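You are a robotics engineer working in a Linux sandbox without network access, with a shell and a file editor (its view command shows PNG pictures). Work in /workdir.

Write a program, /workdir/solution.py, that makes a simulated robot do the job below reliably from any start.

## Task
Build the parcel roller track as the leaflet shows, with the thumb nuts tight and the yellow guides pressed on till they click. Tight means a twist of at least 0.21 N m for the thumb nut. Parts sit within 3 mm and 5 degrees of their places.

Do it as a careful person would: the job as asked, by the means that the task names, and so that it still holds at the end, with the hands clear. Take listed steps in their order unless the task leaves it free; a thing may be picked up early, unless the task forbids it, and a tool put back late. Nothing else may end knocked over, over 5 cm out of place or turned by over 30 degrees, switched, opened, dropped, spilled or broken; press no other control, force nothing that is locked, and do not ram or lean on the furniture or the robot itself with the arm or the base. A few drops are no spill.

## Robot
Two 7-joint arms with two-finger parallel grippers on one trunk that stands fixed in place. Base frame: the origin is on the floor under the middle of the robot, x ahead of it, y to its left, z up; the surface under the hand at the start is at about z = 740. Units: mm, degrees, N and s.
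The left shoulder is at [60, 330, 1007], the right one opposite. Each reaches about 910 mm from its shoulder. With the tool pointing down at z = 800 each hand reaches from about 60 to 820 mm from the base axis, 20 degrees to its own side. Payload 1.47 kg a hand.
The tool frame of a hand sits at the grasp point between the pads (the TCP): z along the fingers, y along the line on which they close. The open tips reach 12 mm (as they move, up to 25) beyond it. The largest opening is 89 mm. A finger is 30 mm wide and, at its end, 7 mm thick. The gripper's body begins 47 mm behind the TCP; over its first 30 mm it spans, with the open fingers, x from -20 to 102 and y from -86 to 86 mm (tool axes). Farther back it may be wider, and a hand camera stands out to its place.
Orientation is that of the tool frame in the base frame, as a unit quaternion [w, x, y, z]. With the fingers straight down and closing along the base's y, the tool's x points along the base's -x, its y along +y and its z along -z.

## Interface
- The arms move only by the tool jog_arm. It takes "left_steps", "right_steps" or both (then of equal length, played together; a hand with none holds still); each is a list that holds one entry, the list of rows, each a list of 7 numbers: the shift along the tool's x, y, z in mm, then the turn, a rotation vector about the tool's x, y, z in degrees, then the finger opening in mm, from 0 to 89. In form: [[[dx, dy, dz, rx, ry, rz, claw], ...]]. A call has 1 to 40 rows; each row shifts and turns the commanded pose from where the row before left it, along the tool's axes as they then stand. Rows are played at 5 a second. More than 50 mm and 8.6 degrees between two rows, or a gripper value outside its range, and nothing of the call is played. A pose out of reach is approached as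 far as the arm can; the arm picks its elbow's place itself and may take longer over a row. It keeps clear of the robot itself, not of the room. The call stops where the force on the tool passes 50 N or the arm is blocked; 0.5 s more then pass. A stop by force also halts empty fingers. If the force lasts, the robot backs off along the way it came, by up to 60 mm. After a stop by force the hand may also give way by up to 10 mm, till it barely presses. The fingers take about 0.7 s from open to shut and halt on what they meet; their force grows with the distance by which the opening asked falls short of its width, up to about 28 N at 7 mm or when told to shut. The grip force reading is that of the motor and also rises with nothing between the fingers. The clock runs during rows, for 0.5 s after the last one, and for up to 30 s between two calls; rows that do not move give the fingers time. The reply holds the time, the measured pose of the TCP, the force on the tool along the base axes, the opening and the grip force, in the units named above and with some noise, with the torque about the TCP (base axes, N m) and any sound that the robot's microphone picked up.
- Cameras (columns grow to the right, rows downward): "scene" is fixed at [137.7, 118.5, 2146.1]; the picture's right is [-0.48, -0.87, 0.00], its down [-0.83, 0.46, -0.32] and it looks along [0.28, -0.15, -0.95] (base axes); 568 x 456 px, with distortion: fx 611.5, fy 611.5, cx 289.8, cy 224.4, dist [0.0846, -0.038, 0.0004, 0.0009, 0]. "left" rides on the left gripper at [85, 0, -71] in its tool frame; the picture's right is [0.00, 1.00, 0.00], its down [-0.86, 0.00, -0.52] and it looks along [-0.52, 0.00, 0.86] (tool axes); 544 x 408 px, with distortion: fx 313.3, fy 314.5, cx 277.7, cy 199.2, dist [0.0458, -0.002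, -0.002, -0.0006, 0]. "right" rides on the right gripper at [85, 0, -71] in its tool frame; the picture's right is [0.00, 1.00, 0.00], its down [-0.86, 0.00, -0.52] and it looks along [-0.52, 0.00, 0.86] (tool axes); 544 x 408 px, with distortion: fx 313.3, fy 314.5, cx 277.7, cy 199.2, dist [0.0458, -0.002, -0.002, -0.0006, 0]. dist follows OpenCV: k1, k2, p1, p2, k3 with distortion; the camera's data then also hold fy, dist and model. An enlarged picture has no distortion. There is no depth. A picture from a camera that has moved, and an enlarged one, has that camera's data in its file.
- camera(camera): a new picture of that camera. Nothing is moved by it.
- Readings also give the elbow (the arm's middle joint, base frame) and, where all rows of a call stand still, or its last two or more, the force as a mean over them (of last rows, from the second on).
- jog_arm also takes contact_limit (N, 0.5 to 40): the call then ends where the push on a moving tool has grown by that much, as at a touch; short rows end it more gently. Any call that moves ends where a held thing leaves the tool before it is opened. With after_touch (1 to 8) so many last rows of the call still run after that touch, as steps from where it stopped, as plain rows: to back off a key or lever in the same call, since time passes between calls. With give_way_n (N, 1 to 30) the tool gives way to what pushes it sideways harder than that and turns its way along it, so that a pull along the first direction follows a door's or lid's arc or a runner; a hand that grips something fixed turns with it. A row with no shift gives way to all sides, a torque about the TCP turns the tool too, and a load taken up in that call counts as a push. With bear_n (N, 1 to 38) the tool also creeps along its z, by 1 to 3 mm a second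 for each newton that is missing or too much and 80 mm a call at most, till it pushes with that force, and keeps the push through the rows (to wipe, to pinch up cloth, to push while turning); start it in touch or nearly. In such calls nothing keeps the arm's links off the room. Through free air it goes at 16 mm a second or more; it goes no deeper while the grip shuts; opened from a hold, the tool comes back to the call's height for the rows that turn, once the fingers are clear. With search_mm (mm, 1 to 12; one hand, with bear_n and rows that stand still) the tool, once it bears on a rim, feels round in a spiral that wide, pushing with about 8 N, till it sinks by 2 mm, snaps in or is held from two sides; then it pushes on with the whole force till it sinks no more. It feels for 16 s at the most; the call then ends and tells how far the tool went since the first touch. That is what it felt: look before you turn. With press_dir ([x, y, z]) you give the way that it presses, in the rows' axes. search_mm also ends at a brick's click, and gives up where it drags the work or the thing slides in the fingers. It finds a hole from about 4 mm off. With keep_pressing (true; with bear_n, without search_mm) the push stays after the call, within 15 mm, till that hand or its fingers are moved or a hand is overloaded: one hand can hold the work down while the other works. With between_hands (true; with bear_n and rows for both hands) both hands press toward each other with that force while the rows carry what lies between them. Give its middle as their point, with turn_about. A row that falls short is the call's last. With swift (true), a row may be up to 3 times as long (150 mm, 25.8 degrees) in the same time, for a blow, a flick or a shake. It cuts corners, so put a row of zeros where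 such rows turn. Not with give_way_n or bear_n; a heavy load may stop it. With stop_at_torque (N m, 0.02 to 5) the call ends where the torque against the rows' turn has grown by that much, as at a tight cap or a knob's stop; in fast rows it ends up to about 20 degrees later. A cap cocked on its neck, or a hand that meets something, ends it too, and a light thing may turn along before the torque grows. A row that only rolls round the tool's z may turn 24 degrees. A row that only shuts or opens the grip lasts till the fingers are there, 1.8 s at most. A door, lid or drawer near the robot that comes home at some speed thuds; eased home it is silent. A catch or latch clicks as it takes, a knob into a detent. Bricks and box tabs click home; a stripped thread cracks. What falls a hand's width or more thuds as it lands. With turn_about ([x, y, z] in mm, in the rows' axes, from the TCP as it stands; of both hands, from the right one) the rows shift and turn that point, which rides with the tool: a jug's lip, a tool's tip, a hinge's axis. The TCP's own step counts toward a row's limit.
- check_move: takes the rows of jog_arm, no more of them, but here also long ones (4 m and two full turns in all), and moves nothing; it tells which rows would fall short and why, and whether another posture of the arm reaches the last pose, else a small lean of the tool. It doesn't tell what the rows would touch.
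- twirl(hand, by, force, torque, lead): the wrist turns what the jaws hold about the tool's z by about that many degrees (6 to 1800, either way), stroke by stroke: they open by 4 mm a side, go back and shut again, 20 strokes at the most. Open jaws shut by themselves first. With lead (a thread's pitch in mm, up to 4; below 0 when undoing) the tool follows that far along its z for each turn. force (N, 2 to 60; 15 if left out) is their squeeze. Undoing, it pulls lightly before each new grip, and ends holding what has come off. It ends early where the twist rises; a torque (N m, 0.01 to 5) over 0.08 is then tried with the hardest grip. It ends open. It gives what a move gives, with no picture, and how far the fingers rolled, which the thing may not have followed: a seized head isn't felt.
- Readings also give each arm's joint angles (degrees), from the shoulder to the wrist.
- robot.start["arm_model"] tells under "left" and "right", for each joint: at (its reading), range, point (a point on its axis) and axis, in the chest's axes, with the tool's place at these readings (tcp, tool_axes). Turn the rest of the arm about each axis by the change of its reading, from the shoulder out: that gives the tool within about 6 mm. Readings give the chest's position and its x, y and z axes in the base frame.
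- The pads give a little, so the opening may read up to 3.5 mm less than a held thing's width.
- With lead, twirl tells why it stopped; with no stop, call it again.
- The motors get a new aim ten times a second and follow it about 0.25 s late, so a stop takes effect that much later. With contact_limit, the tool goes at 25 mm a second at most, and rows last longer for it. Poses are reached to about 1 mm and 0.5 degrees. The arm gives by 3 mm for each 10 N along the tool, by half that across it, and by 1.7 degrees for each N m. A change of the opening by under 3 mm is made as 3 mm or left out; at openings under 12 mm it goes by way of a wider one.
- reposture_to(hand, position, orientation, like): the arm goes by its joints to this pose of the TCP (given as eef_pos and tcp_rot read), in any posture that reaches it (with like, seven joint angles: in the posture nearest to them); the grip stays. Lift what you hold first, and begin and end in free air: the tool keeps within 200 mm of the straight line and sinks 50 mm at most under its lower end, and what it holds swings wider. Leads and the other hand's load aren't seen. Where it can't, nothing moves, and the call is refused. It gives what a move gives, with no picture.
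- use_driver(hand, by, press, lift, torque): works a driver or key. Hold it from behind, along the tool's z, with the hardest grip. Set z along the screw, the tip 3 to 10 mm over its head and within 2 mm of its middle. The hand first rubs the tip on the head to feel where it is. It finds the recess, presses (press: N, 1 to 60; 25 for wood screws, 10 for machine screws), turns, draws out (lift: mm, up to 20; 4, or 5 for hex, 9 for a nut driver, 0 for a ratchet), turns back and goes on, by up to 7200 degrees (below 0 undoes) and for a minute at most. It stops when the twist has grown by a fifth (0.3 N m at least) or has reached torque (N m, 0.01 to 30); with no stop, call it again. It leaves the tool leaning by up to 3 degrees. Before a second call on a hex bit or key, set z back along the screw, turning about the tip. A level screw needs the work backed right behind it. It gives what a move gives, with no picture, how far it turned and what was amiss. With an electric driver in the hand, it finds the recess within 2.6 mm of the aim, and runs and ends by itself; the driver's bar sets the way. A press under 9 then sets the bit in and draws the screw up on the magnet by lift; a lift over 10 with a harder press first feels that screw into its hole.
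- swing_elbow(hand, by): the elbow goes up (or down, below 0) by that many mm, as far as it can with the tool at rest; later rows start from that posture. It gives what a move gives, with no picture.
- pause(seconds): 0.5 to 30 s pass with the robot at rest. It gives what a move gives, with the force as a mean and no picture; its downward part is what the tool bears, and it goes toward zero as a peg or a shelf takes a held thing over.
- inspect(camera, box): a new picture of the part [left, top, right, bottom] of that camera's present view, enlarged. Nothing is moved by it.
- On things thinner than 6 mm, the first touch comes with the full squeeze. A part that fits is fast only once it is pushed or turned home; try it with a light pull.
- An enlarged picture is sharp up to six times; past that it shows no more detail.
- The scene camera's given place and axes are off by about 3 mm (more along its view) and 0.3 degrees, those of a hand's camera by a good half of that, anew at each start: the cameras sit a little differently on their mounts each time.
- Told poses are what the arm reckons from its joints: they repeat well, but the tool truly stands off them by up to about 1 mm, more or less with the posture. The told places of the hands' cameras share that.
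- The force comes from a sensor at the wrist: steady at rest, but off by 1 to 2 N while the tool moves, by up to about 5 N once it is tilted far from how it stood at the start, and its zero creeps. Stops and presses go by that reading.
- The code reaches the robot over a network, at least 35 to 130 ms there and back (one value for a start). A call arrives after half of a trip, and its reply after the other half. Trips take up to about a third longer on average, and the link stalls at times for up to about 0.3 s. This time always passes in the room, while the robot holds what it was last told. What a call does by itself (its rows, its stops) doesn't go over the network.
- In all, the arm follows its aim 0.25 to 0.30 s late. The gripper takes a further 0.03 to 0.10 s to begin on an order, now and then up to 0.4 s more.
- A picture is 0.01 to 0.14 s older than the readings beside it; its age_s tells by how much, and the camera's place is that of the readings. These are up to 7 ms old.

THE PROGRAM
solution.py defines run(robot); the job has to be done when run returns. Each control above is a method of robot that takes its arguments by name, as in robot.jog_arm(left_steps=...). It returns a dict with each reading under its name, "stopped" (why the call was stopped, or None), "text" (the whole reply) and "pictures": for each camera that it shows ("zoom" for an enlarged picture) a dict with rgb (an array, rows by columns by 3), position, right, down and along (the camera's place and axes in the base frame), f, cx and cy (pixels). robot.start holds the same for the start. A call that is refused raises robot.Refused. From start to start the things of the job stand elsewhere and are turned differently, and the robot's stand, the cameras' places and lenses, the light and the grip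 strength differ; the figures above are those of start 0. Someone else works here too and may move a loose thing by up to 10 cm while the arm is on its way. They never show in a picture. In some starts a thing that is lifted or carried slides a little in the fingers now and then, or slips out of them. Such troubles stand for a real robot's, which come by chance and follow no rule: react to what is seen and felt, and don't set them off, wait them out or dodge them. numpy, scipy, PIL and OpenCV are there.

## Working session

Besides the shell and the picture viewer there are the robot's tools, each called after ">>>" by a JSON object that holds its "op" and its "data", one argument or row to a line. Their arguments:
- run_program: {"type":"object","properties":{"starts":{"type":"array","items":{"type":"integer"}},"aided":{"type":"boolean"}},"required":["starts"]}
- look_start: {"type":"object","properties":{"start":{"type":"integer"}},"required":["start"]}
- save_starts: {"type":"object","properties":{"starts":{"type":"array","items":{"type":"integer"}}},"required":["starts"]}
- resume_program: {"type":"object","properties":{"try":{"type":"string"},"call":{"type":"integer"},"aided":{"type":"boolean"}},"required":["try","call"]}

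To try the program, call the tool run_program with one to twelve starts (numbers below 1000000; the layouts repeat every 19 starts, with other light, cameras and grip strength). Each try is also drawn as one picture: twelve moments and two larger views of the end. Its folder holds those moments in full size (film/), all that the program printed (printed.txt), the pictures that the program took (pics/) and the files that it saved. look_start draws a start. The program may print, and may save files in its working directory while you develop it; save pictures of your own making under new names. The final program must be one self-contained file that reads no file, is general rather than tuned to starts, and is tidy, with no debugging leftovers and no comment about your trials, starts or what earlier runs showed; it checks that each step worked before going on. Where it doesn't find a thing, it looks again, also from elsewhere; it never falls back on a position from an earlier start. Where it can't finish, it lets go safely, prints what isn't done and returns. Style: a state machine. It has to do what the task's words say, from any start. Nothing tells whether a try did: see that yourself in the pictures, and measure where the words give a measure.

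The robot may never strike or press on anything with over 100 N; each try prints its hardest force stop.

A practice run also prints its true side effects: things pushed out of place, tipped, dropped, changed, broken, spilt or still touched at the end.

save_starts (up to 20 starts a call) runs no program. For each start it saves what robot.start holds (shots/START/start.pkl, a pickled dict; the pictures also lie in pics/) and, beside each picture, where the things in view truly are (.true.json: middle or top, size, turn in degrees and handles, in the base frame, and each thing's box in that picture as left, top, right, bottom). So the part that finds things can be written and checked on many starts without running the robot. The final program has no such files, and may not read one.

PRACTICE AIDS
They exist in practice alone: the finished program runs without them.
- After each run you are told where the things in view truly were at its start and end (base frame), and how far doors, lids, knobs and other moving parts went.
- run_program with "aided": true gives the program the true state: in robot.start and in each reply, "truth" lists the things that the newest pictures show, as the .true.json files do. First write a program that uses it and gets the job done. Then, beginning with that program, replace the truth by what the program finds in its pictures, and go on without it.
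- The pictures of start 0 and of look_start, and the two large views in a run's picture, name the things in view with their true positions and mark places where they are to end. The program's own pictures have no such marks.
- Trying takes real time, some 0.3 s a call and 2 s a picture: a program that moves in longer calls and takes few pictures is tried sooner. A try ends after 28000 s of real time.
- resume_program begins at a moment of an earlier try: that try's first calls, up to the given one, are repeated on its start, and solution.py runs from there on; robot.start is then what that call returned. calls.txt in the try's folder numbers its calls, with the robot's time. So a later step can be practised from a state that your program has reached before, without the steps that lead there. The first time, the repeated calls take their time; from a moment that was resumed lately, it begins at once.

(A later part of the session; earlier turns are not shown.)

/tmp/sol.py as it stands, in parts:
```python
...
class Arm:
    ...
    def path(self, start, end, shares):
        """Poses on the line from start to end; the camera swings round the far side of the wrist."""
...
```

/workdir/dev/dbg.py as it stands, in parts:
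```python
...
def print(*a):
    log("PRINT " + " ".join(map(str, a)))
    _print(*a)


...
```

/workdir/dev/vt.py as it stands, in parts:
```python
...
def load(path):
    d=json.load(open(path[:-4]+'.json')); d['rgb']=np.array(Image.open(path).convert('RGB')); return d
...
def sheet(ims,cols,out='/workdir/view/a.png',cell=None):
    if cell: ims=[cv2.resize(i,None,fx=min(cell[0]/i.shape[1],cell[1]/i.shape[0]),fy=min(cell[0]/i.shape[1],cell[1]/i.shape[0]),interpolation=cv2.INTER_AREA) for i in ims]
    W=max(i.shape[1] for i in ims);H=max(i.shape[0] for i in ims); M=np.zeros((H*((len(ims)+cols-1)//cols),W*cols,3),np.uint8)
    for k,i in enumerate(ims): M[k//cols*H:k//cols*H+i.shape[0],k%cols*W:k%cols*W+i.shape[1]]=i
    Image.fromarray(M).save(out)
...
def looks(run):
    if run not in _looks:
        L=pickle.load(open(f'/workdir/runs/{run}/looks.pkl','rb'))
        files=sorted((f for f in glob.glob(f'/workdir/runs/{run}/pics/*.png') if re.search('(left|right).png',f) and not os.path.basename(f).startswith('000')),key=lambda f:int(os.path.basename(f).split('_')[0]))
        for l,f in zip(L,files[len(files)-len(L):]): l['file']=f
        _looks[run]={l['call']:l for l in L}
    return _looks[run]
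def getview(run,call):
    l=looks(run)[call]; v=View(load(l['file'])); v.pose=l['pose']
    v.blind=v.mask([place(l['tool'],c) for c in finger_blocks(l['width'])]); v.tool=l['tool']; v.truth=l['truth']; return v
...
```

```bash
cd /workdir/dev; cat dbg.py ed.py vt.py build.sh lg.sh sum.py; cat /tmp/tp.py; cat /tmp/t4.py
```

```text
# ---- development overlay: logging and snapshots ----
import pickle, time, os, json, traceback, io, warnings
warnings.simplefilter("ignore")
np.set_printoptions(suppress=True, precision=2, linewidth=200)
_LOG = []
_NAMED = {}
for _n, _k in dict(RAIL=RAIL, NUT=NUT, ROLLER=ROLLER, GUIDE=GUIDE, STOP=STOP).items():
    _NAMED[_n] = _k
    for _i, _l in enumerate(_k.lies):
        _NAMED[f"{_n}.{_i}"] = _l
        _NAMED[f"{_n}.{_i}.shape"] = _l.shape
for _n in "BED ROOM CHOCKS Job Arm Table Slot Part Plan View Shape Solid State Fit".split():
    _NAMED[_n] = globals()[_n]
_IDS = {id(v): k for k, v in _NAMED.items()}


class _Spy:
    def __init__(self, robot):
        self._r, self.start, self.Refused, self.calls, self.clock, self.last = robot, robot.start, robot.Refused, 0, 0.0, robot.start
        self.pics, self.truth = 0, None
    def __getattr__(self, name):
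        f = getattr(self._r, name)
        def call(**kw):
            self.calls += 1
            try:
                r = f(**kw)
            except self.Refused as e:
                log(f"   #{self.calls} {name} REFUSED {e}")
                raise
            self.clock, self.last = r.get("clock", self.clock), r
            self.pics += bool(r.get("pictures"))
            if r.get("truth"): self.truth = r["truth"]
            side = "left" if "left_steps" in kw or "left" in (kw.get("hand"), kw.get("camera")) else "right"
            if name == "camera":
                log(f"   #{self.calls} camera {kw['camera']}")
            elif name != "inspect":
                rows = kw.get(side + "_steps", [[]])[0]
                heard = re.findall(r"heard[^\n]*", r["text"])
                opts = {k: v for k, v in kw.items() if not k.endswith("_steps") and k not in ("like", "orientation", "position", "hand", "camera")}
                log(f"   #{self.calls} t={self.clock:.1f} {name} {side[0]} n={len(rows)} {opts or ''} p={r.get(side+'_eef_pos')} F={r.get(side+'_contact_force')} T={r.get(side+'_wrist_torque')} w={r.get(side+'_width')} {r['stopped'] or ''} {heard or ''}")
            return r
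        return call


def log(text):
    with open("log.txt", "a") as f:
        f.write(text + "\n")


def _six(p):
    return np.r_[p[:3, 3], Rotation.from_matrix(p[:3, :3]).as_euler("xyz", degrees=True)].round(1).tolist()


def _dump(obj, path, spy):
    class P(pickle.Pickler):
        def persistent_id(self, o):
            return "robot" if o is spy else _IDS.get(id(o))
    with open(path, "wb") as f:
        P(f).dump(obj)


def _load(path, spy):
    class U(pickle.Unpickler):
        def persistent_load(self, key):
            return spy if key == "robot" else _NAMED[key]
    with open(path, "rb") as f:
        return U(f).load()


def _view_state(self):
    return {k: (v.astype(np.float16) if k == "rgb" else v) for k, v in self.__dict__.items() if k not in ("edges", "paints")}
def _view_set(self, d):
    self.__dict__.update(d); self.rgb = self.rgb.astype(np.float32)
View.__getstate__, View.__setstate__ = _view_state, _view_set


def _wrap(owner, name, after):
    f = getattr(owner, name) if not isinstance(owner, dict) else owner[name]
    def g(*a, **k):
        r = f(*a, **k)
        try:
            after(r, *a, **k)
        except Exception as e:
            log(f"   (log failed {name}: {e!r})")
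        return r
    if isinstance(owner, dict): owner[name] = g
    else: setattr(owner, name, g)


_FITS = []
_wrap(globals(), "refine", lambda r, views, shape, pose, *a, **k: _FITS.append((r, pose)))
def _m():
    return f"match {_FITS[-1][0].match:.2f}/{_FITS[-1][0].amount:.0f}"
_old_held = Job.locate_held
def _locate_held(self, view, *a, **k):
    before, n = self.held, len(_FITS)
    try:
        return _old_held(self, view, *a, **k)
    finally:
        log(f"  held {[round(f.match, 2) for f, _ in _FITS[n:]]} change {untwist(invert(before) @ self.held).round(1).tolist()} pose {_six(self.arm.pose @ self.held)}")
Job.locate_held = _locate_held
_old_track = Job.locate_track
def _locate_track(self, view, *a, **k):
    before = self.table.bed
    try:
        return _old_track(self, view, *a, **k)
    finally:
        log(f"  track {_m()} change {untwist(invert(before) @ self.table.bed).round(2).tolist()} bed {_six(self.table.bed)}")
Job.locate_track = _locate_track
_wrap(Job, "locate_laid", lambda r, self, view, slot, *a, **k: log(f"  laid {slot.kind.name} {_m()} off-home {untwist(invert(slot.home) @ invert(self.table.bed) @ _FITS[-1][0].pose).round(1).tolist()}" + (f" misfit {np.round(self.table.misfit(slot, r), 1)}" if r is not None else " NONE")))
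_wrap(globals(), "fit_closely", lambda r, views, part, table: log(f"  closely {r.kind.name} lie {r.kind.lies.index(r.lie)} {_m()} {_six(r.pose)} from {_six(part.pose)}"))
_wrap(globals(), "find_parts", lambda r, *a: [log(f"  found {p.kind.name} lie {p.kind.lies.index(p.lie)} {_six(p.pose)}") for p in r])
_wrap(Arm, "calibrate", lambda r, self, view: log(f"  calibrate {self.side} {_m()} {None if self.mount_fix is None else untwist(self.mount_fix).round(2).tolist()}"))
def _plan_log(r, self):
    p = r[0]
    log(f"  plan {r[1].name} " + ("NONE" if p is None else f"{p.arm.side} cost {p.cost:.1f} open {p.opening} tool-in-part {_six(invert(p.held))} grip {_six(p.grip)} goal {_six(p.goal)} slack {p.arm.slack(p.grip):.0f},{p.arm.slack(p.goal @ invert(p.held)):.0f}"))
_wrap(Job, "make_plan", _plan_log)
_LOOKS = []
def _look_log(r, self):
    _LOOKS.append(dict(call=self.robot.calls, pic=self.robot.pics, side=self.side, pose=r.pose, tool=self.pose, width=self.width, truth=self.robot.truth))
_wrap(Arm, "look", _look_log)

_old_step = Job.step
def _step(self, state):
    spy = self.robot
    os.makedirs("snap", exist_ok=True)
    keep = self.scene; self.scene = None
    _dump((self, state, spy.calls, spy.pics), f"snap/{spy.calls:04d}_{state.name}.pkl", spy)
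    self.scene = keep
    number = self.table.slots.index(self.slot) + 1 if self.slot else 0
    log(f"{state.name} call {spy.calls} t={spy.clock:.0f} cpu={time.process_time():.0f} slot {number} {self.slot.kind.name if self.slot else ''}")
    troubles = self.troubles
    r = _old_step(self, state)
    if self.troubles != troubles:
        log(f"!! TROUBLE in {state.name}")
    return r
Job.step = _step
_print = print
def print(*a):
    log("PRINT " + " ".join(map(str, a)))
    _print(*a)


def run(robot):
    spy = _Spy(robot)
    conf = json.load(open("/workdir/dev/conf.json")) if os.path.exists("/workdir/dev/conf.json") else {}
    state, job = State.FIND_BED, None
    if conf.get("skip_tighten"):
        def _skip(self):
            self.reviewed.add(NUT)
            return self.finish_slot()
        Job.tighten = _skip
    try:
        if conf.get("resume") and robot.start["clock"] > 0:
            job, state, spy.calls, spy.pics = _load(conf["resume"], spy)
            for arm in job.arms:
                arm.reading = robot.start
        else:
            job = Job(spy)
        while state is not State.END:
            if conf.get("until") and job.table and job.table.slots[conf["until"] - 1].done:
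                break
            if job.troubles >= conf.get("troubles", 99) or spy.clock > conf.get("clock", 1e9):
                break
            state = job.step(state)
        _print(f"t={spy.clock:.0f} calls={spy.calls} pics={spy.pics} cpu={time.process_time():.0f} troubles={job.troubles} done={''.join('x' if s.done else '.' for s in job.table.slots)} {job.remarks}")
    except Exception:
        log(traceback.format_exc())
        _print(traceback.format_exc()[-300:])
    finally:
        pickle.dump(_LOOKS, open("looks.pkl", "wb"))
import glob
def sub(old,new,count=1):
    hits=[p for p in glob.glob('/workdir/dev/src/*.py')+['/workdir/dev/dbg.py'] if old in open(p).read()]
    assert len(hits)==1,(hits,old[:80])
    s=open(hits[0]).read(); assert count==0 or s.count(old)==count,(s.count(old),old[:80])
    open(hits[0],'w').write(s.replace(old,new))
def between(start,end,new):
    hits=[p for p in glob.glob('/workdir/dev/src/*.py') if start in open(p).read()]
    assert len(hits)==1,(hits,start)
    s=open(hits[0]).read(); a=s.index(start); b=s.index(end,a+len(start)) if end else len(s)
    open(hits[0],'w').write(s[:a]+new+s[b:])
# helpers for looking at fits while developing
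import sys,glob,json,pickle,os
src=''.join(open(f).read()+'\n\n' for f in sorted(glob.glob('/workdir/dev/src/*.py')))
open('/tmp/sol.py','w').write(src); sys.path.insert(0,'/tmp')
from sol import *
from PIL import Image
np.set_printoptions(suppress=True,precision=2,linewidth=200)
BEDS={0:(635,-120),7:(635,-120),16:(635,-120),1:(735,30),2:(685,-70),10:(685,-70),11:(685,-70),18:(685,-70),3:(635,30),4:(635,-70),14:(635,-70),5:(585,-20),6:(685,-120),17:(685,-120),8:(685,-170),15:(685,-170),9:(585,-120),12:(635,-20),13:(685,-20)}
def load(path):
    d=json.load(open(path[:-4]+'.json')); d['rgb']=np.array(Image.open(path).convert('RGB')); return d
def draw(view,items,scale=2,crop=None,others=()):
    im=cv2.resize((255*(view.rgb/255)**0.7).astype(np.uint8),None,fx=scale,fy=scale,interpolation=cv2.INTER_CUBIC)
    im[cv2.resize(view.blind,im.shape[1::-1],interpolation=cv2.INTER_NEAREST)>0,2]=120
    allp=[]
    for shape,pose in items:
        o=view.outline(shape,pose,others)
        if not len(o.points): continue
        uv=o.pixels(pose); r=o.response(uv[:,None])[:,0]; allp.append(uv)
        for p,q in zip(uv,r):
            cv2.circle(im,tuple(int(v) for v in ((p+.5)*scale-.5)*16),12,(int(255*(1-q)),int(255*q),0),-1,cv2.LINE_AA,4)
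    if crop and allp:
        a=np.vstack(allp); lo=np.maximum((a.min(0)-crop)*scale,0).astype(int); hi=((a.max(0)+crop)*scale).astype(int); im=im[lo[1]:hi[1],lo[0]:hi[0]]
    return im
def sheet(ims,cols,out='/workdir/view/a.png',cell=None):
    if cell: ims=[cv2.resize(i,None,fx=min(cell[0]/i.shape[1],cell[1]/i.shape[0]),fy=min(cell[0]/i.shape[1],cell[1]/i.shape[0]),interpolation=cv2.INTER_AREA) for i in ims]
    W=max(i.shape[1] for i in ims);H=max(i.shape[0] for i in ims); M=np.zeros((H*((len(ims)+cols-1)//cols),W*cols,3),np.uint8)
    for k,i in enumerate(ims): M[k//cols*H:k//cols*H+i.shape[0],k%cols*W:k%cols*W+i.shape[1]]=i
    Image.fromarray(M).save(out)
def show(p): return np.r_[p[:3,3],Rotation.from_matrix(p[:3,:3]).as_euler('xyz',degrees=True)]
def unpack(d):
    v=View.__new__(View); v.pose=d['pose'].copy(); v.focus=d['focus']; v.centre=d['centre']; v.dist=d['dist']; v.blind=d['blind']
    v.rgb=cv2.GaussianBlur(d['raw'].astype(np.float32),(0,0),0.7) if 'raw' in d else d['rgb'].astype(np.float32); return v
def datas(): 
    for f in sorted(glob.glob('/workdir/runs/*/data.pkl')): yield int(f.split('start')[1].split('/')[0]),pickle.load(open(f,'rb'))
def truebed(s): return shift(*BEDS[s%19],756)@turn(z=-90)
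KINDS=(RAIL,NUT,ROLLER,GUIDE,STOP)
NM={"rail":"notched rail","thumb nut":"thumb nut","roller":"steel roller","side guide":"side guide","end stop":"end stop"}
import sol as _sol
_NAMED = {}
for _n, _k in dict(RAIL=RAIL, NUT=NUT, ROLLER=ROLLER, GUIDE=GUIDE, STOP=STOP).items():
    _NAMED[_n] = _k
    for _i, _l in enumerate(_k.lies):
        _NAMED[f"{_n}.{_i}"] = _l; _NAMED[f"{_n}.{_i}.shape"] = _l.shape
for _n in "BED ROOM CHOCKS Job Arm Table Slot Part Plan View Shape Solid State Fit".split(): _NAMED[_n] = getattr(_sol,_n)
def _vs(self,d): self.__dict__.update(d); self.rgb=self.rgb.astype(np.float32)
View.__setstate__=_vs
def snap(run,call):
    """the last snapshot made before that call"""
    fs=[f for f in glob.glob(f'/workdir/runs/{run}/snap/*.pkl') if int(os.path.basename(f)[:4])<call]
    order=[f"{int(l.split()[2]):04d}_{l.split()[0]}.pkl" for l in open(f'/workdir/runs/{run}/log.txt') if re.match(r'[A-Z_]+ call',l)]
    f=max(fs,key=lambda f:len(order)-order[::-1].index(os.path.basename(f)))
    class U(pickle.Unpickler):
        def persistent_load(self,key): return None if key=='robot' else _NAMED[key]
    job,state,*_=U(open(f,'rb')).load(); return job,state
_looks={}
def looks(run):
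    if run not in _looks:
        L=pickle.load(open(f'/workdir/runs/{run}/looks.pkl','rb'))
        files=sorted((f for f in glob.glob(f'/workdir/runs/{run}/pics/*.png') if re.search('(left|right).png',f) and not os.path.basename(f).startswith('000')),key=lambda f:int(os.path.basename(f).split('_')[0]))
        for l,f in zip(L,files[len(files)-len(L):]): l['file']=f
        _looks[run]={l['call']:l for l in L}
    return _looks[run]
def getview(run,call):
    l=looks(run)[call]; v=View(load(l['file'])); v.pose=l['pose']
    v.blind=v.mask([place(l['tool'],c) for c in finger_blocks(l['width'])]); v.tool=l['tool']; v.truth=l['truth']; return v
def scenes(run):
    """the stitched scene views of a run, in order"""
    fs=sorted(glob.glob(f'/workdir/runs/{run}/pics/*.png'),key=lambda f:int(os.path.basename(f).split('_')[0])); out=[]
    for i,f in enumerate(fs):
        if f.endswith('scene.png') and len(fs)>i+9 and all(g.endswith('zoom.png') for g in fs[i+1:i+10]): out.append(fs[i:i+10])
    return out
def scene(run,k,fix=None):
    fs=scenes(run)[k]; v=stitch(load(fs[0]),[load(f) for f in fs[1:]])
    if fix is not None: v.pose=fix@v.pose
    return v
#!/bin/bash
# build.sh [extra files]: joins the sources into solution.py
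cd /workdir; python - "$@" <<'P'
import sys,glob
parts=[open(f).read().strip('\n') for f in sorted(glob.glob('dev/src/*.py'))+sys.argv[1:]]
open('solution.py','w').write('\n\n\n'.join(parts)+'\n')
P
python -m py_compile solution.py && wc -l solution.py
#!/bin/bash
# lg.sh run from to : log between two call numbers (all) ; lg.sh run : short
if [ -z "$2" ]; then grep -v '^   #\|^  found\|TROUBLE' runs/$1/log.txt | cut -c1-220
else awk -v a=$2 -v b=$3 '{ if ($1 ~ /^#/) c=substr($1,2)+0; if ($2=="call") c=$3+0; if (c>=a && c<=b) print }' runs/$1/log.txt | grep -v '^  found' | sed 's/jog_arm //' | cut -c1-260; fi
import sys,re
# one line per placing: pecks, in-hand, misfit
for run in sys.argv[1:]:
    print(run); line=''; state=''
    for l in open(f'/workdir/runs/{run}/log.txt'):
        m=re.match(r'([A-Z_]+) call (\d+) t=(\d+) cpu=\d+ slot (\d+) (.*)',l)
        if m:
            state=m[1]
            if state=='LOOK':
                print(line); line=f' {m[4]:>2} {m[5][-5:]:5s} #{m[2]} t{m[3]}'
            elif state not in('CHOOSE','APPROACH','GRIP','PLACE','CHECK'): line+=f' {state[:4]}#{m[2]}'
        elif l.startswith('  plan') and state=='APPROACH':
            m=re.search(r'plan (\w+) (\w)\w+ cost (\S+).*tool-in-part \[(.*?)\]',l)
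            if m: t=[float(x) for x in m[4].split(',')]; line+=f' {m[2]}({t[0]:.0f},{t[4]:.0f})'
        elif l.startswith('  closely'): line+=' c'+re.search(r'match (\S+)/',l)[1][1:]
        elif l.startswith('  held'):
            m=re.search(r'held (\[.*?\]) change (\[.*?\])',l); c=eval(m[2]); line+=f' H{max(eval(m[1])):.2f}({c[0]},{c[2]},{c[4]})'.replace('0.','.')
        elif l.startswith('  track') and state!='REVIEW': line+=' T'+re.search(r'match (\S+)/',l)[1][1:]
        elif l.startswith('  laid') and state!='REVIEW':
            m=re.search(r'match (\S+)/.*?(misfit.*|NONE)',l); line+=f' L{m[1][1:]}{re.sub(" +"," ",m[2].replace("misfit ",""))}'
        elif l.startswith('PRINT'): line+=' !!'+l[6:].strip().replace('Trouble in ','')[:50]
        elif 'heard' in l: line+=' '+l[l.index('heard'):].strip()[:20].strip("']")
    print(line)
# offline planning over all layouts, from the true places
import sys; sys.path.insert(0,'/workdir/dev')
from vt import *
import time
class R: pass
def parts_of(s):
    T={}
    for f in glob.glob(f'/workdir/shots/{s}/pics/*.true.json'):
        for t in json.load(open(f))['things']: T[(t['name'],tuple(t['centre']))]=t
    out=[]
    for t in T.values():
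        k=[k for k in KINDS if NM[k.name]==t['name']]
        if not k: continue
        k=k[0]; lie=k.upright
        if k is GUIDE: lie=k.lies[{90:1,180:2}.get(t['tilt'],0)]
        out.append(Part(k,lie,shift(*t['centre'])@turn(z=t['yaw']+(90 if k in (ROLLER,STOP) else 0))))
    return out
if __name__=='__main__':
  for s in map(int,sys.argv[1:]):
    r=R(); r.start=pickle.load(open(f'/workdir/shots/{s}/start.pkl','rb')); J=Job(r); J.table=T=Table(truebed(s))
    for a in J.arms: a.aim=a.park_pose
    T.loose=[replace(p,pose=T.rested(p.lie,p.pose)) for p in parts_of(s)]; t0=time.time(); o=[]
    while J.choose() is State.LOOK if any(not x.done for x in T.slots) else False:
        p,after=J.make_plan(); k=J.slot.kind
        if p is None: o.append(k.name+' NONE')
        else:
            h=invert(p.held); tool=p.goal@h
            o.append(f"{k.name[-4:]}:{p.arm.side[0]}{'' if after is State.PLACE else after.name} s{h[0,3]+(tip_reach(p.part.lie.width)-5)*h[0,2]:.0f} l{tilt_of(p.grip):.0f} r{math.degrees(math.asin(abs(p.goal[2,1]))):.0f} o{p.opening-p.part.lie.width:.0f} c{p.cost:.0f}")
        T.loose.remove(J.part); T.record(J.slot,J.slot.home); J.slot.done=True
        pt=place(T.bed@J.slot.home,(0,0,k.upright.shape.high[2]))
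        if k is NUT: q=plan_stroke(J.arms,pt,T,J.slot); o[-1]+=' T'+(f'{q.arm.side[0]}{tilt_of(q.grip):.0f}' if q else 'NONE')
        if k in (GUIDE,STOP): q=plan_press(J.arms,pt,T,J.slot); o[-1]+=' P'+(f'{q.arm.side[0]}{tilt_of(q.grip):.0f}' if q else 'NONE')
    print(s,f'{time.time()-t0:.0f}s',*o,sep=' | ')
import sys; sys.path.insert(0,'/workdir/dev')
from vt import *
import time, sol
def scenes():
    for s in (6,16,18):
        d=pickle.load(open(f'runs/013_start{s}/scene.pkl','rb')); yield s,stitch(d[0]['pictures']['scene'],[r['pictures']['zoom'] for r in d[1:]]),d[0]['truth']
    for s,D in datas(): yield s,unpack(D['scene']),D['truth']
of=sol.fit_resting
def spy(view,k,g,*a):
    p,F=of(view,k,g,*a); tr=np.array([x['centre'] for x in truth if x['name']==NM[k.name]]); e=np.linalg.norm((tr-F.pose[:3,3])[:,:2],axis=1).min()
    log.setdefault(k.name,[]).append(f"{F.match:.2f}"+('' if p.lie is k.upright else f'L{k.lies.index(p.lie)}')+(f'({e:.0f})' if e>2.5 else '')); return p,F
sol.fit_resting=spy
for s,v,truth in scenes():
    t=time.time(); B=find_bed(v); v.pose=truebed(s)@invert(B)@v.pose; T=Table(truebed(s)); log={}
    P=find_parts(v,T,[]); bad=[p.kind.name for p in P if np.linalg.norm(np.array([x['centre'] for x in truth if x['name']==NM[p.kind.name]])[:,:2]-p.pose[:2,3],axis=1).min()>6]
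    print(s,len(P),bad,f'{time.time()-t:.0f}s')
    for k,l in log.items(): print('    ',k,*l)
    ims=globals().setdefault('ims',[])
    if s in (14,4,18): ims.append(draw(v,[(p.lie.shape,p.pose) for p in P if p.kind is ROLLER],2,30))
    if s==16: ims.append(draw(v,[(p.lie.shape,p.pose) for p in P if p.kind in (RAIL,GUIDE)],2,30))
sheet(ims,2,cell=(800,650))
```

```bash
cd /workdir; cat runs/019_start4/log.txt | cut -c1-220 | tail -70; ls runs/019_start4 | head -20
```

```text
  found side guide lie 1 [565.0, -542.4, 746.7, 0.0, 0.0, 3.2]
  found end stop lie 0 [469.3, -210.8, 780.0, -0.0, -0.0, -0.2]
CHOOSE call 287 t=454 cpu=50 slot 15 side guide
LOOK call 287 t=454 cpu=50 slot 15 side guide
  plan TURN_OVER right cost 0.5 open 41.0 tool-in-part [-75.0, 0.0, 20.5, 180.0, 0.0, 180.0] grip [490.1, -546.6, 767.2, -180.0, -0.0, -176.8] goal [450.0, 0.0, 950.0, -45.0, 0.0, 180.0] slack 234,213
   #288 t=460.9 jog_arm r n=16  p=[577.0, -528.9, 903.1] F=[0.5, -0.5, -0.9] T=[0.06, 0.09, -0.06] w=88.7  
   #289 camera right
  closely side guide lie 1 match 0.60/55 [566.2, -542.8, 746.7, 0.0, 0.0, 3.4] from [565.4, -542.6, 745.0, 0.0, -0.4, 3.3]
APPROACH call 289 t=461 cpu=50 slot 15 side guide
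  plan TURN_OVER right cost -0.0 open 41.0 tool-in-part [-75.0, -0.0, 20.5, 180.0, 0.0, 180.0] grip [491.4, -547.2, 767.2, -180.0, -0.0, -176.6] goal [450.0, 0.0, 950.0, -45.0, 0.0, 180.0] slack 233,213
   #290 t=463.6 jog_arm r n=9  p=[491.5, -547.2, 818.3] F=[0.3, -0.2, -1.0] T=[0.04, 0.04, -0.01] w=41.2  
   #291 camera right
  closely side guide lie 1 match 0.66/106 [565.7, -543.0, 746.7, 0.0, 0.0, 3.4] from [566.2, -543.0, 746.7, 0.0, -0.0, 3.4]
GRIP call 291 t=464 cpu=50 slot 15 side guide
   #292 t=464.9 jog_arm r n=3  p=[491.0, -547.4, 783.0] F=[0.2, -0.4, -0.9] T=[0.08, 0.03, -0.01] w=41.2  
   #293 t=466.4 jog_arm r n=4 {'contact_limit': 4.0} p=[491.0, -547.4, 772.7] F=[-0.1, 0.0, 0.0] T=[0.02, 0.04, 0.01] w=41.2 stopped in row 4 (right hand): the force on the tool changed by as much as was asked; the comma
PRINT Trouble in GRIP: the fingers met something on their way to the side guide
!! TROUBLE in GRIP
RECOVER call 293 t=466 cpu=50 slot 15 side guide
   #294 t=467.6 jog_arm r n=2  p=[491.1, -547.2, 772.7] F=[0.2, -0.4, -0.5] T=[0.05, 0.03, 0.0] w=47.1  
   #295 t=473.7 jog_arm r n=27  p=[260.5, -519.8, 999.8] F=[0.4, -0.1, -0.9] T=[0.03, 0.05, -0.01] w=88.7  
SURVEY call 295 t=474 cpu=51 slot 15 side guide
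   #296 t=474.6 reposture_to r n=0  p=[260.7, -519.7, 999.6] F=[0.3, -0.4, -0.9] T=[0.07, 0.04, 0.0] w=88.7  
   #297 t=475.4 reposture_to l n=0  p=[259.3, 520.1, 1000.1] F=[0.0, 0.0, -0.2] T=[0.01, 0.01, 0.0] w=88.7  
   #298 camera scene
  found side guide lie 1 [564.9, -542.3, 746.7, 0.0, 0.0, 3.3]
  found end stop lie 0 [469.3, -210.9, 780.0, -0.0, -0.0, -0.1]
CHOOSE call 307 t=475 cpu=53 slot 15 side guide
LOOK call 307 t=475 cpu=53 slot 15 side guide
  plan TURN_OVER right cost 0.5 open 41.0 tool-in-part [-75.0, 0.0, 20.5, 180.0, 0.0, 180.0] grip [490.1, -546.6, 767.2, 180.0, -0.0, -176.7] goal [450.0, 0.0, 950.0, -45.0, 0.0, 180.0] slack 234,213
   #308 t=482.0 jog_arm r n=16  p=[577.2, -529.0, 902.9] F=[0.8, -0.4, -1.0] T=[0.05, 0.13, -0.04] w=88.7  
   #309 camera right
  closely side guide lie 1 match 0.62/55 [566.2, -542.6, 746.7, 0.0, 0.0, 3.4] from [565.4, -542.4, 745.1, 0.0, -0.3, 3.3]
APPROACH call 309 t=482 cpu=53 slot 15 side guide
  plan TURN_OVER right cost -0.0 open 41.0 tool-in-part [-75.0, 0.0, 20.5, 180.0, 0.0, 180.0] grip [491.3, -547.1, 767.2, -180.0, -0.0, -176.6] goal [450.0, 0.0, 950.0, -45.0, 0.0, 180.0] slack 233,213
   #310 t=484.7 jog_arm r n=9  p=[491.0, -547.7, 818.1] F=[0.2, 0.0, -0.8] T=[0.01, 0.02, -0.01] w=41.2  
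   #311 camera right
  closely side guide lie 1 match 0.66/106 [565.7, -542.7, 746.7, 0.0, -0.0, 3.4] from [566.1, -542.6, 746.7, 0.0, -0.0, 3.4]
GRIP call 311 t=485 cpu=53 slot 15 side guide
   #312 t=486.0 jog_arm r n=3  p=[491.1, -547.7, 783.3] F=[0.2, -0.6, -0.8] T=[0.08, 0.03, -0.01] w=41.2  
   #313 t=487.5 jog_arm r n=4 {'contact_limit': 4.0} p=[491.4, -547.3, 772.9] F=[0.2, -0.8, 0.2] T=[0.09, 0.05, 0.0] w=41.2 stopped in row 4 (right hand): the force on the tool changed by as much as was asked; the comman
PRINT Trouble in GRIP: the fingers met something on their way to the side guide
!! TROUBLE in GRIP
RECOVER call 313 t=488 cpu=53 slot 15 side guide
   #314 t=488.7 jog_arm r n=2  p=[491.3, -547.3, 772.8] F=[0.2, -0.6, -0.6] T=[0.09, 0.02, -0.01] w=47.1  
   #315 t=494.8 jog_arm r n=27  p=[260.1, -519.6, 1000.1] F=[0.2, 0.0, -0.8] T=[0.01, 0.04, -0.01] w=88.7  
SURVEY call 315 t=495 cpu=54 slot 15 side guide
   #316 t=495.7 reposture_to r n=0  p=[260.1, -519.7, 999.9] F=[0.3, -0.3, -0.8] T=[0.06, 0.05, 0.0] w=88.7  
   #317 t=496.5 reposture_to l n=0  p=[259.6, 520.0, 1000.1] F=[-0.1, 0.0, -0.1] T=[0.0, -0.02, 0.0] w=88.7  
   #318 camera scene
  found side guide lie 1 [565.0, -542.3, 746.7, 0.0, 0.0, 3.3]
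  found end stop lie 0 [469.3, -210.8, 780.0, -0.0, 0.0, -0.4]
CHOOSE call 327 t=496 cpu=56 slot 15 side guide
LOOK call 327 t=496 cpu=56 slot 15 side guide
  plan TURN_OVER right cost 0.5 open 41.0 tool-in-part [-75.0, 0.0, 20.5, 180.0, 0.0, 180.0] grip [490.1, -546.6, 767.2, -180.0, -0.0, -176.7] goal [450.0, 0.0, 950.0, -45.0, 0.0, 180.0] slack 234,213
   #328 t=503.2 jog_arm r n=16  p=[577.2, -529.4, 903.1] F=[0.3, -0.6, -1.2] T=[0.08, 0.06, -0.05] w=88.7  
   #329 camera right
  closely side guide lie 0 match 0.52/46 [570.8, -547.9, 755.7, 0.0, -1.2, 3.3] from [570.2, -547.8, 754.0, 0.0, -1.2, 3.4]
APPROACH call 329 t=503 cpu=56 slot 15 side guide
  plan PLACE right cost 1.2 open 34.0 tool-in-part [0.0, 0.0, 23.0, 180.0, 0.0, 0.0] grip [570.4, -547.9, 778.7, 180.0, -1.2, 3.3] goal [568.8, -71.2, 795.9, 0.0, -0.0, 89.9] slack 165,142
   #330 t=508.4 jog_arm r n=21  p=[570.4, -548.5, 830.7] F=[-0.1, -0.2, -0.9] T=[0.04, -0.02, 0.0] w=34.1  
   #331 camera right
  closely side guide lie 0 match 0.45/90 [569.9, -546.5, 754.4, 0.0, -1.7, 3.4] from [570.8, -546.4, 755.7, 0.0, -1.2, 3.4]
GRIP call 331 t=508 cpu=57 slot 15 side guide
   #332 t=509.9 jog_arm r n=4  p=[568.7, -546.4, 793.9] F=[0.1, -0.1, -0.8] T=[0.02, 0.0, 0.01] w=34.1  
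   #333 t=511.5 jog_arm r n=5 {'contact_limit': 4.0} p=[568.8, -546.5, 776.9] F=[0.4, -0.3, -1.1] T=[0.04, 0.05, 0.0] w=34.1  
   #334 t=512.9 jog_arm r n=2  p=[568.8, -546.6, 777.2] F=[0.5, -0.3, -0.6] T=[0.0, 0.04, 0.0] w=20.8  
   #335 t=514.1 jog_arm r n=2  p=[568.8, -546.6, 777.2] F=[0.4, -0.2, -0.6] T=[0.02, 0.05, -0.01] w=33.5  
PRINT Trouble in GRIP: the fingers shut to 20.8 mm on the side guide
!! TROUBLE in GRIP
calls.txt
film
film.png
log.txt
looks.pkl
pics
printed.txt
snap
solution.py
```

```bash
cd /workdir; bash dev/lg.sh 019_start11 274 300 | cut -c1-230; cat > /tmp/g1.py <<'P'
import sys; sys.path.insert(0,'/workdir/dev')
from vt import *
ims=[]
for run,calls in (('019_start4',(289,291)),('019_start11',(277,279,285,293))):
    for c in calls:
        if c not in looks(run): print('no',c,list(looks(run))); continue
        v=getview(run,c); ims.append((255*(v.rgb/255)**0.7).astype(np.uint8))
sheet(ims,3)
P
python /tmp/g1.py
```

```text
   #274 t=459.9 r n=4  p=[755.6, -69.1, 833.4] F=[0.1, 0.1, 1.8] T=[-0.01, -0.02, -0.05] w=0.0  
   #275 t=461.1 r n=3  p=[755.5, -68.9, 857.5] F=[0.2, 0.1, -0.9] T=[0.0, -0.01, -0.02] w=0.0  
CHOOSE call 275 t=461 cpu=50 slot 14 side guide
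LOOK call 275 t=461 cpu=50 slot 15 side guide
  plan PLACE right cost 1.2 open 34.0 tool-in-part [-0.0, -0.0, 23.0, 180.0, 0.0, 0.0] grip [701.1, -558.2, 773.5, 180.0, 0.0, -9.0] goal [618.4, -70.2, 796.4, 0.0, -0.0, 89.9] slack 36,97
   #276 t=465.0 r n=16  p=[691.8, -544.0, 906.9] F=[0.4, -0.5, -0.7] T=[0.04, 0.03, -0.02] w=88.7  
   #277 camera right
  closely side guide lie 2 match 0.42/51 [702.0, -558.7, 750.5, -0.0, 0.0, -9.0] from [705.9, -559.3, 750.5, -0.0, 0.0, -9.0]
APPROACH call 277 t=465 cpu=50 slot 15 side guide
  plan TURN_OVER right cost -1.2 open 34.0 tool-in-part [-75.0, -0.0, 19.0, 180.0, 0.0, 0.0] grip [627.9, -547.0, 769.5, 180.0, 0.0, -9.0] goal [450.0, 0.0, 950.0, 90.0, 0.0, 0.0] slack 108,388
   #278 t=467.8 r n=9  p=[628.4, -546.4, 825.2] F=[-0.1, 0.1, -0.2] T=[-0.02, -0.01, -0.01] w=33.7  
   #279 camera right
  closely side guide lie 2 match 0.25/81 [701.9, -559.1, 750.5, 0.0, 0.0, -8.6] from [701.8, -559.8, 750.5, -0.0, 0.0, -9.0]
GRIP call 279 t=468 cpu=50 slot 15 side guide
   #280 t=469.1 r n=3  p=[627.6, -548.1, 790.8] F=[-0.1, -0.3, 0.0] T=[0.05, -0.02, -0.01] w=33.7  
   #281 t=470.9 r n=6 {'contact_limit': 4.0} p=[628.1, -548.6, 769.2] F=[-0.3, 0.1, -0.3] T=[-0.01, -0.05, -0.02] w=33.7  
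   #282 t=472.3 r n=2  p=[628.2, -548.6, 769.3] F=[-0.1, 0.3, 0.1] T=[0.01, 0.04, -0.02] w=13.7  
TURN_OVER call 282 t=472 cpu=50 slot 15 side guide
   #283 t=473.9 r n=5  p=[628.1, -547.9, 840.1] F=[-0.2, -0.2, -0.6] T=[0.04, 0.0, -0.03] w=13.7  
   #284 t=479.1 r n=23  p=[375.4, -18.4, 949.1] F=[-1.6, 2.1, -0.1] T=[-0.03, 0.12, -0.31] w=13.7  
   #285 camera right
  held [0.17, 0.37] change [-0.0, -0.6, -0.6, 0.0, -3.2, 0.0] pose [449.9, 0.9, 948.3, 89.8, 0.1, -3.3]
   #286 t=482.8 l n=15  p=[529.8, 88.5, 948.4] F=[-0.4, 0.5, -0.4] T=[-0.07, 0.07, -0.03] w=88.7  
   #287 t=484.2 l n=4  p=[527.6, 48.8, 947.8] F=[-0.3, 0.5, -0.4] T=[-0.08, 0.07, -0.04] w=45.2  
   #288 t=487.0 l n=11 {'contact_limit': 4.0} p=[525.1, 19.1, 947.8] F=[-0.4, 0.3, -0.2] T=[-0.04, 0.07, -0.02] w=45.2  
   #289 t=488.4 l n=2  p=[525.2, 19.2, 948.1] F=[-0.3, 0.4, 1.4] T=[-0.02, 0.17, -0.1] w=13.7  
   #290 t=489.8 r n=2  p=[375.6, -18.7, 948.8] F=[-1.2, 2.0, 0.5] T=[-0.02, 0.08, -0.25] w=50.0  
   #291 t=494.2 r n=19  p=[260.8, -520.2, 999.5] F=[0.1, 0.1, -0.1] T=[-0.01, 0.01, -0.02] w=50.0  
SET_DOWN call 291 t=494 cpu=50 slot 15 side guide
   #292 t=500.4 l n=23  p=[634.1, 181.5, 806.7] F=[-0.3, -0.1, -0.2] T=[-0.03, -0.04, 0.0] w=13.7  
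   #293 camera left
  held [0.21, 0.25] change [0.0, 0.0, 0.0, 0.0, 0.0, 0.0] pose [634.3, 255.6, 784.1, 0.1, -0.1, -90.2]
   #294 t=501.5 l n=2  p=[634.2, 181.5, 807.0] F=[-0.4, 0.0, -0.3] T=[-0.04, -0.05, -0.01] w=13.7  
   #295 t=505.7 l n=19 {'contact_limit': 3.0} p=[635.1, 181.4, 778.0] F=[-0.2, -0.8, 0.5] T=[0.19, -0.08, -0.06] w=13.7 stopped in row 18 (left hand): the force on the tool changed by as much as was asked; the commanded pose now l
   #296 t=507.1 l n=2  p=[635.0, 181.6, 778.0] F=[-0.4, -0.1, -0.3] T=[0.01, -0.06, -0.01] w=19.6  
   #297 t=508.5 l n=4  p=[635.1, 182.1, 823.3] F=[-0.4, -0.1, -0.3] T=[0.01, -0.06, -0.02] w=19.6  
CHOOSE call 297 t=508 cpu=51 slot 15 side guide
LOOK call 297 t=508 cpu=51 slot 15 side guide
  plan PLACE left cost 1.6 open 34.0 tool-in-part [0.0, -0.0, 23.0, 180.0, 0.0, 0.0] grip [635.2, 255.8, 782.5, 180.0, 0.0, -90.2] goal [618.4, -70.2, 796.4, -0.0, 0.0, -90.1] slack 135,26
   #298 t=511.0 l n=9  p=[648.0, 268.6, 916.1] F=[-0.4, -0.1, -0.4] T=[-0.02, -0.04, 0.0] w=88.7  
   #299 camera left
  closely side guide lie 0 match 0.71/51 [635.0, 254.2, 759.5, -0.0, 0.0, -90.3] from [635.0, 254.3, 759.5, -0.0, -0.0, -90.3]
APPROACH call 299 t=511 cpu=52 slot 15 side guide
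  plan PLACE left cost 1.6 open 34.0 tool-in-part [-0.0, 0.0, 23.0, 180.0, 0.0, 0.0] grip [635.0, 254.2, 782.5, -180.0, 0.0, -90.3] goal [618.4, -70.2, 796.4, -0.0, 0.0, -90.1] slack 136,26
   #300 t=513.8 l n=9  p=[635.2, 253.7, 834.5] F=[-0.4, 0.0, -0.2] T=[0.0, -0.06, -0.01] w=34.0  
```

View /workdir/view/a.png

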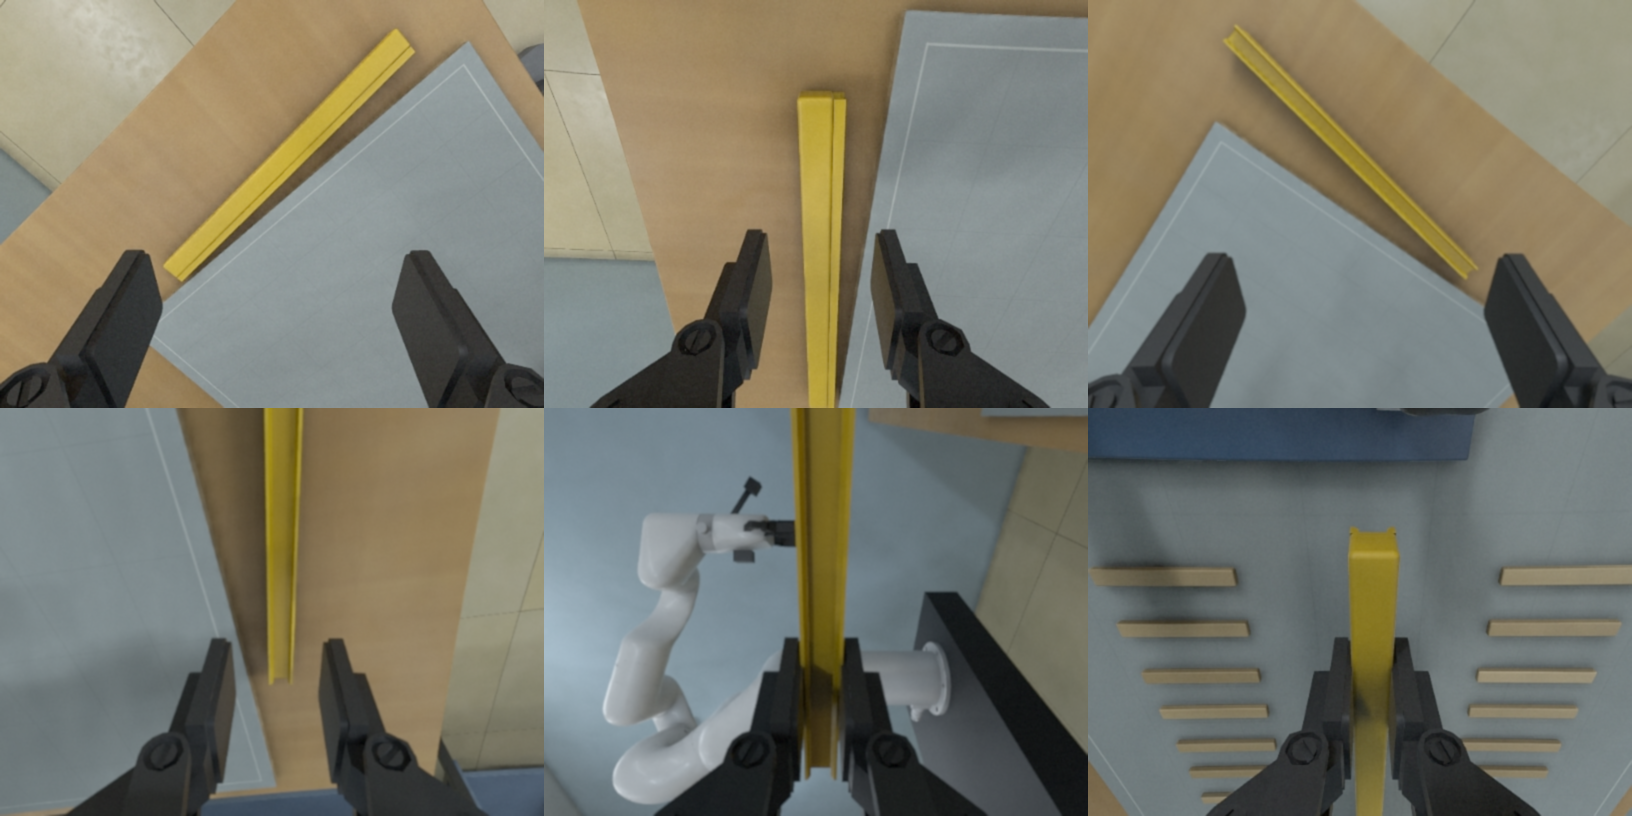

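```bash
cd /workdir; cat > /tmp/g2.py <<'P'
import sys; sys.path.insert(0,'/workdir/dev')
from vt import *
ims=[]
for run,c,(u,v_) in (('019_start4',291,(278,110)),('019_start11',293,(285,135)),('019_start11',285,(275,355)),('019_start11',279,(282,255)),('019_start11',277,(148,40)),('019_start4',289,(398,45))):
    v=getview(run,c); raw=load(looks(run)[c]['file'])['rgb']
    im=(255*(raw/255)**0.7).astype(np.uint8)[max(v_-45,0):v_+45,u-45:u+45]
    ims.append(cv2.resize(im,None,fx=5,fy=5,interpolation=cv2.INTER_CUBIC))
sheet(ims,3)
P
python /tmp/g2.py; grep -n "guide" runs/019_start11/printed.txt | head; python - <<'P'
import json,glob
for f in glob.glob('/workdir/shots/11/pics/*scene*.true.json'):
    for t in json.load(open(f))['things']:
        if 'guide' in t['name']: print(t)
P
```

```text
{'name': 'side guide', 'centre': [709.0, -456.0, 759.0], 'size': [256.0, 14.0, 21.0], 'yaw': -170.0, 'tilt': 0, 'foot_top_z': [749.0, 770.0], 'box': [434, 100, 481, 194]}
{'name': 'side guide', 'centre': [705.0, -560.0, 750.0], 'size': [256.0, 14.0, 21.0], 'yaw': 171.0, 'tilt': 180, 'foot_top_z': [740.0, 761.0], 'box': [494, 95, 512, 203]}
```

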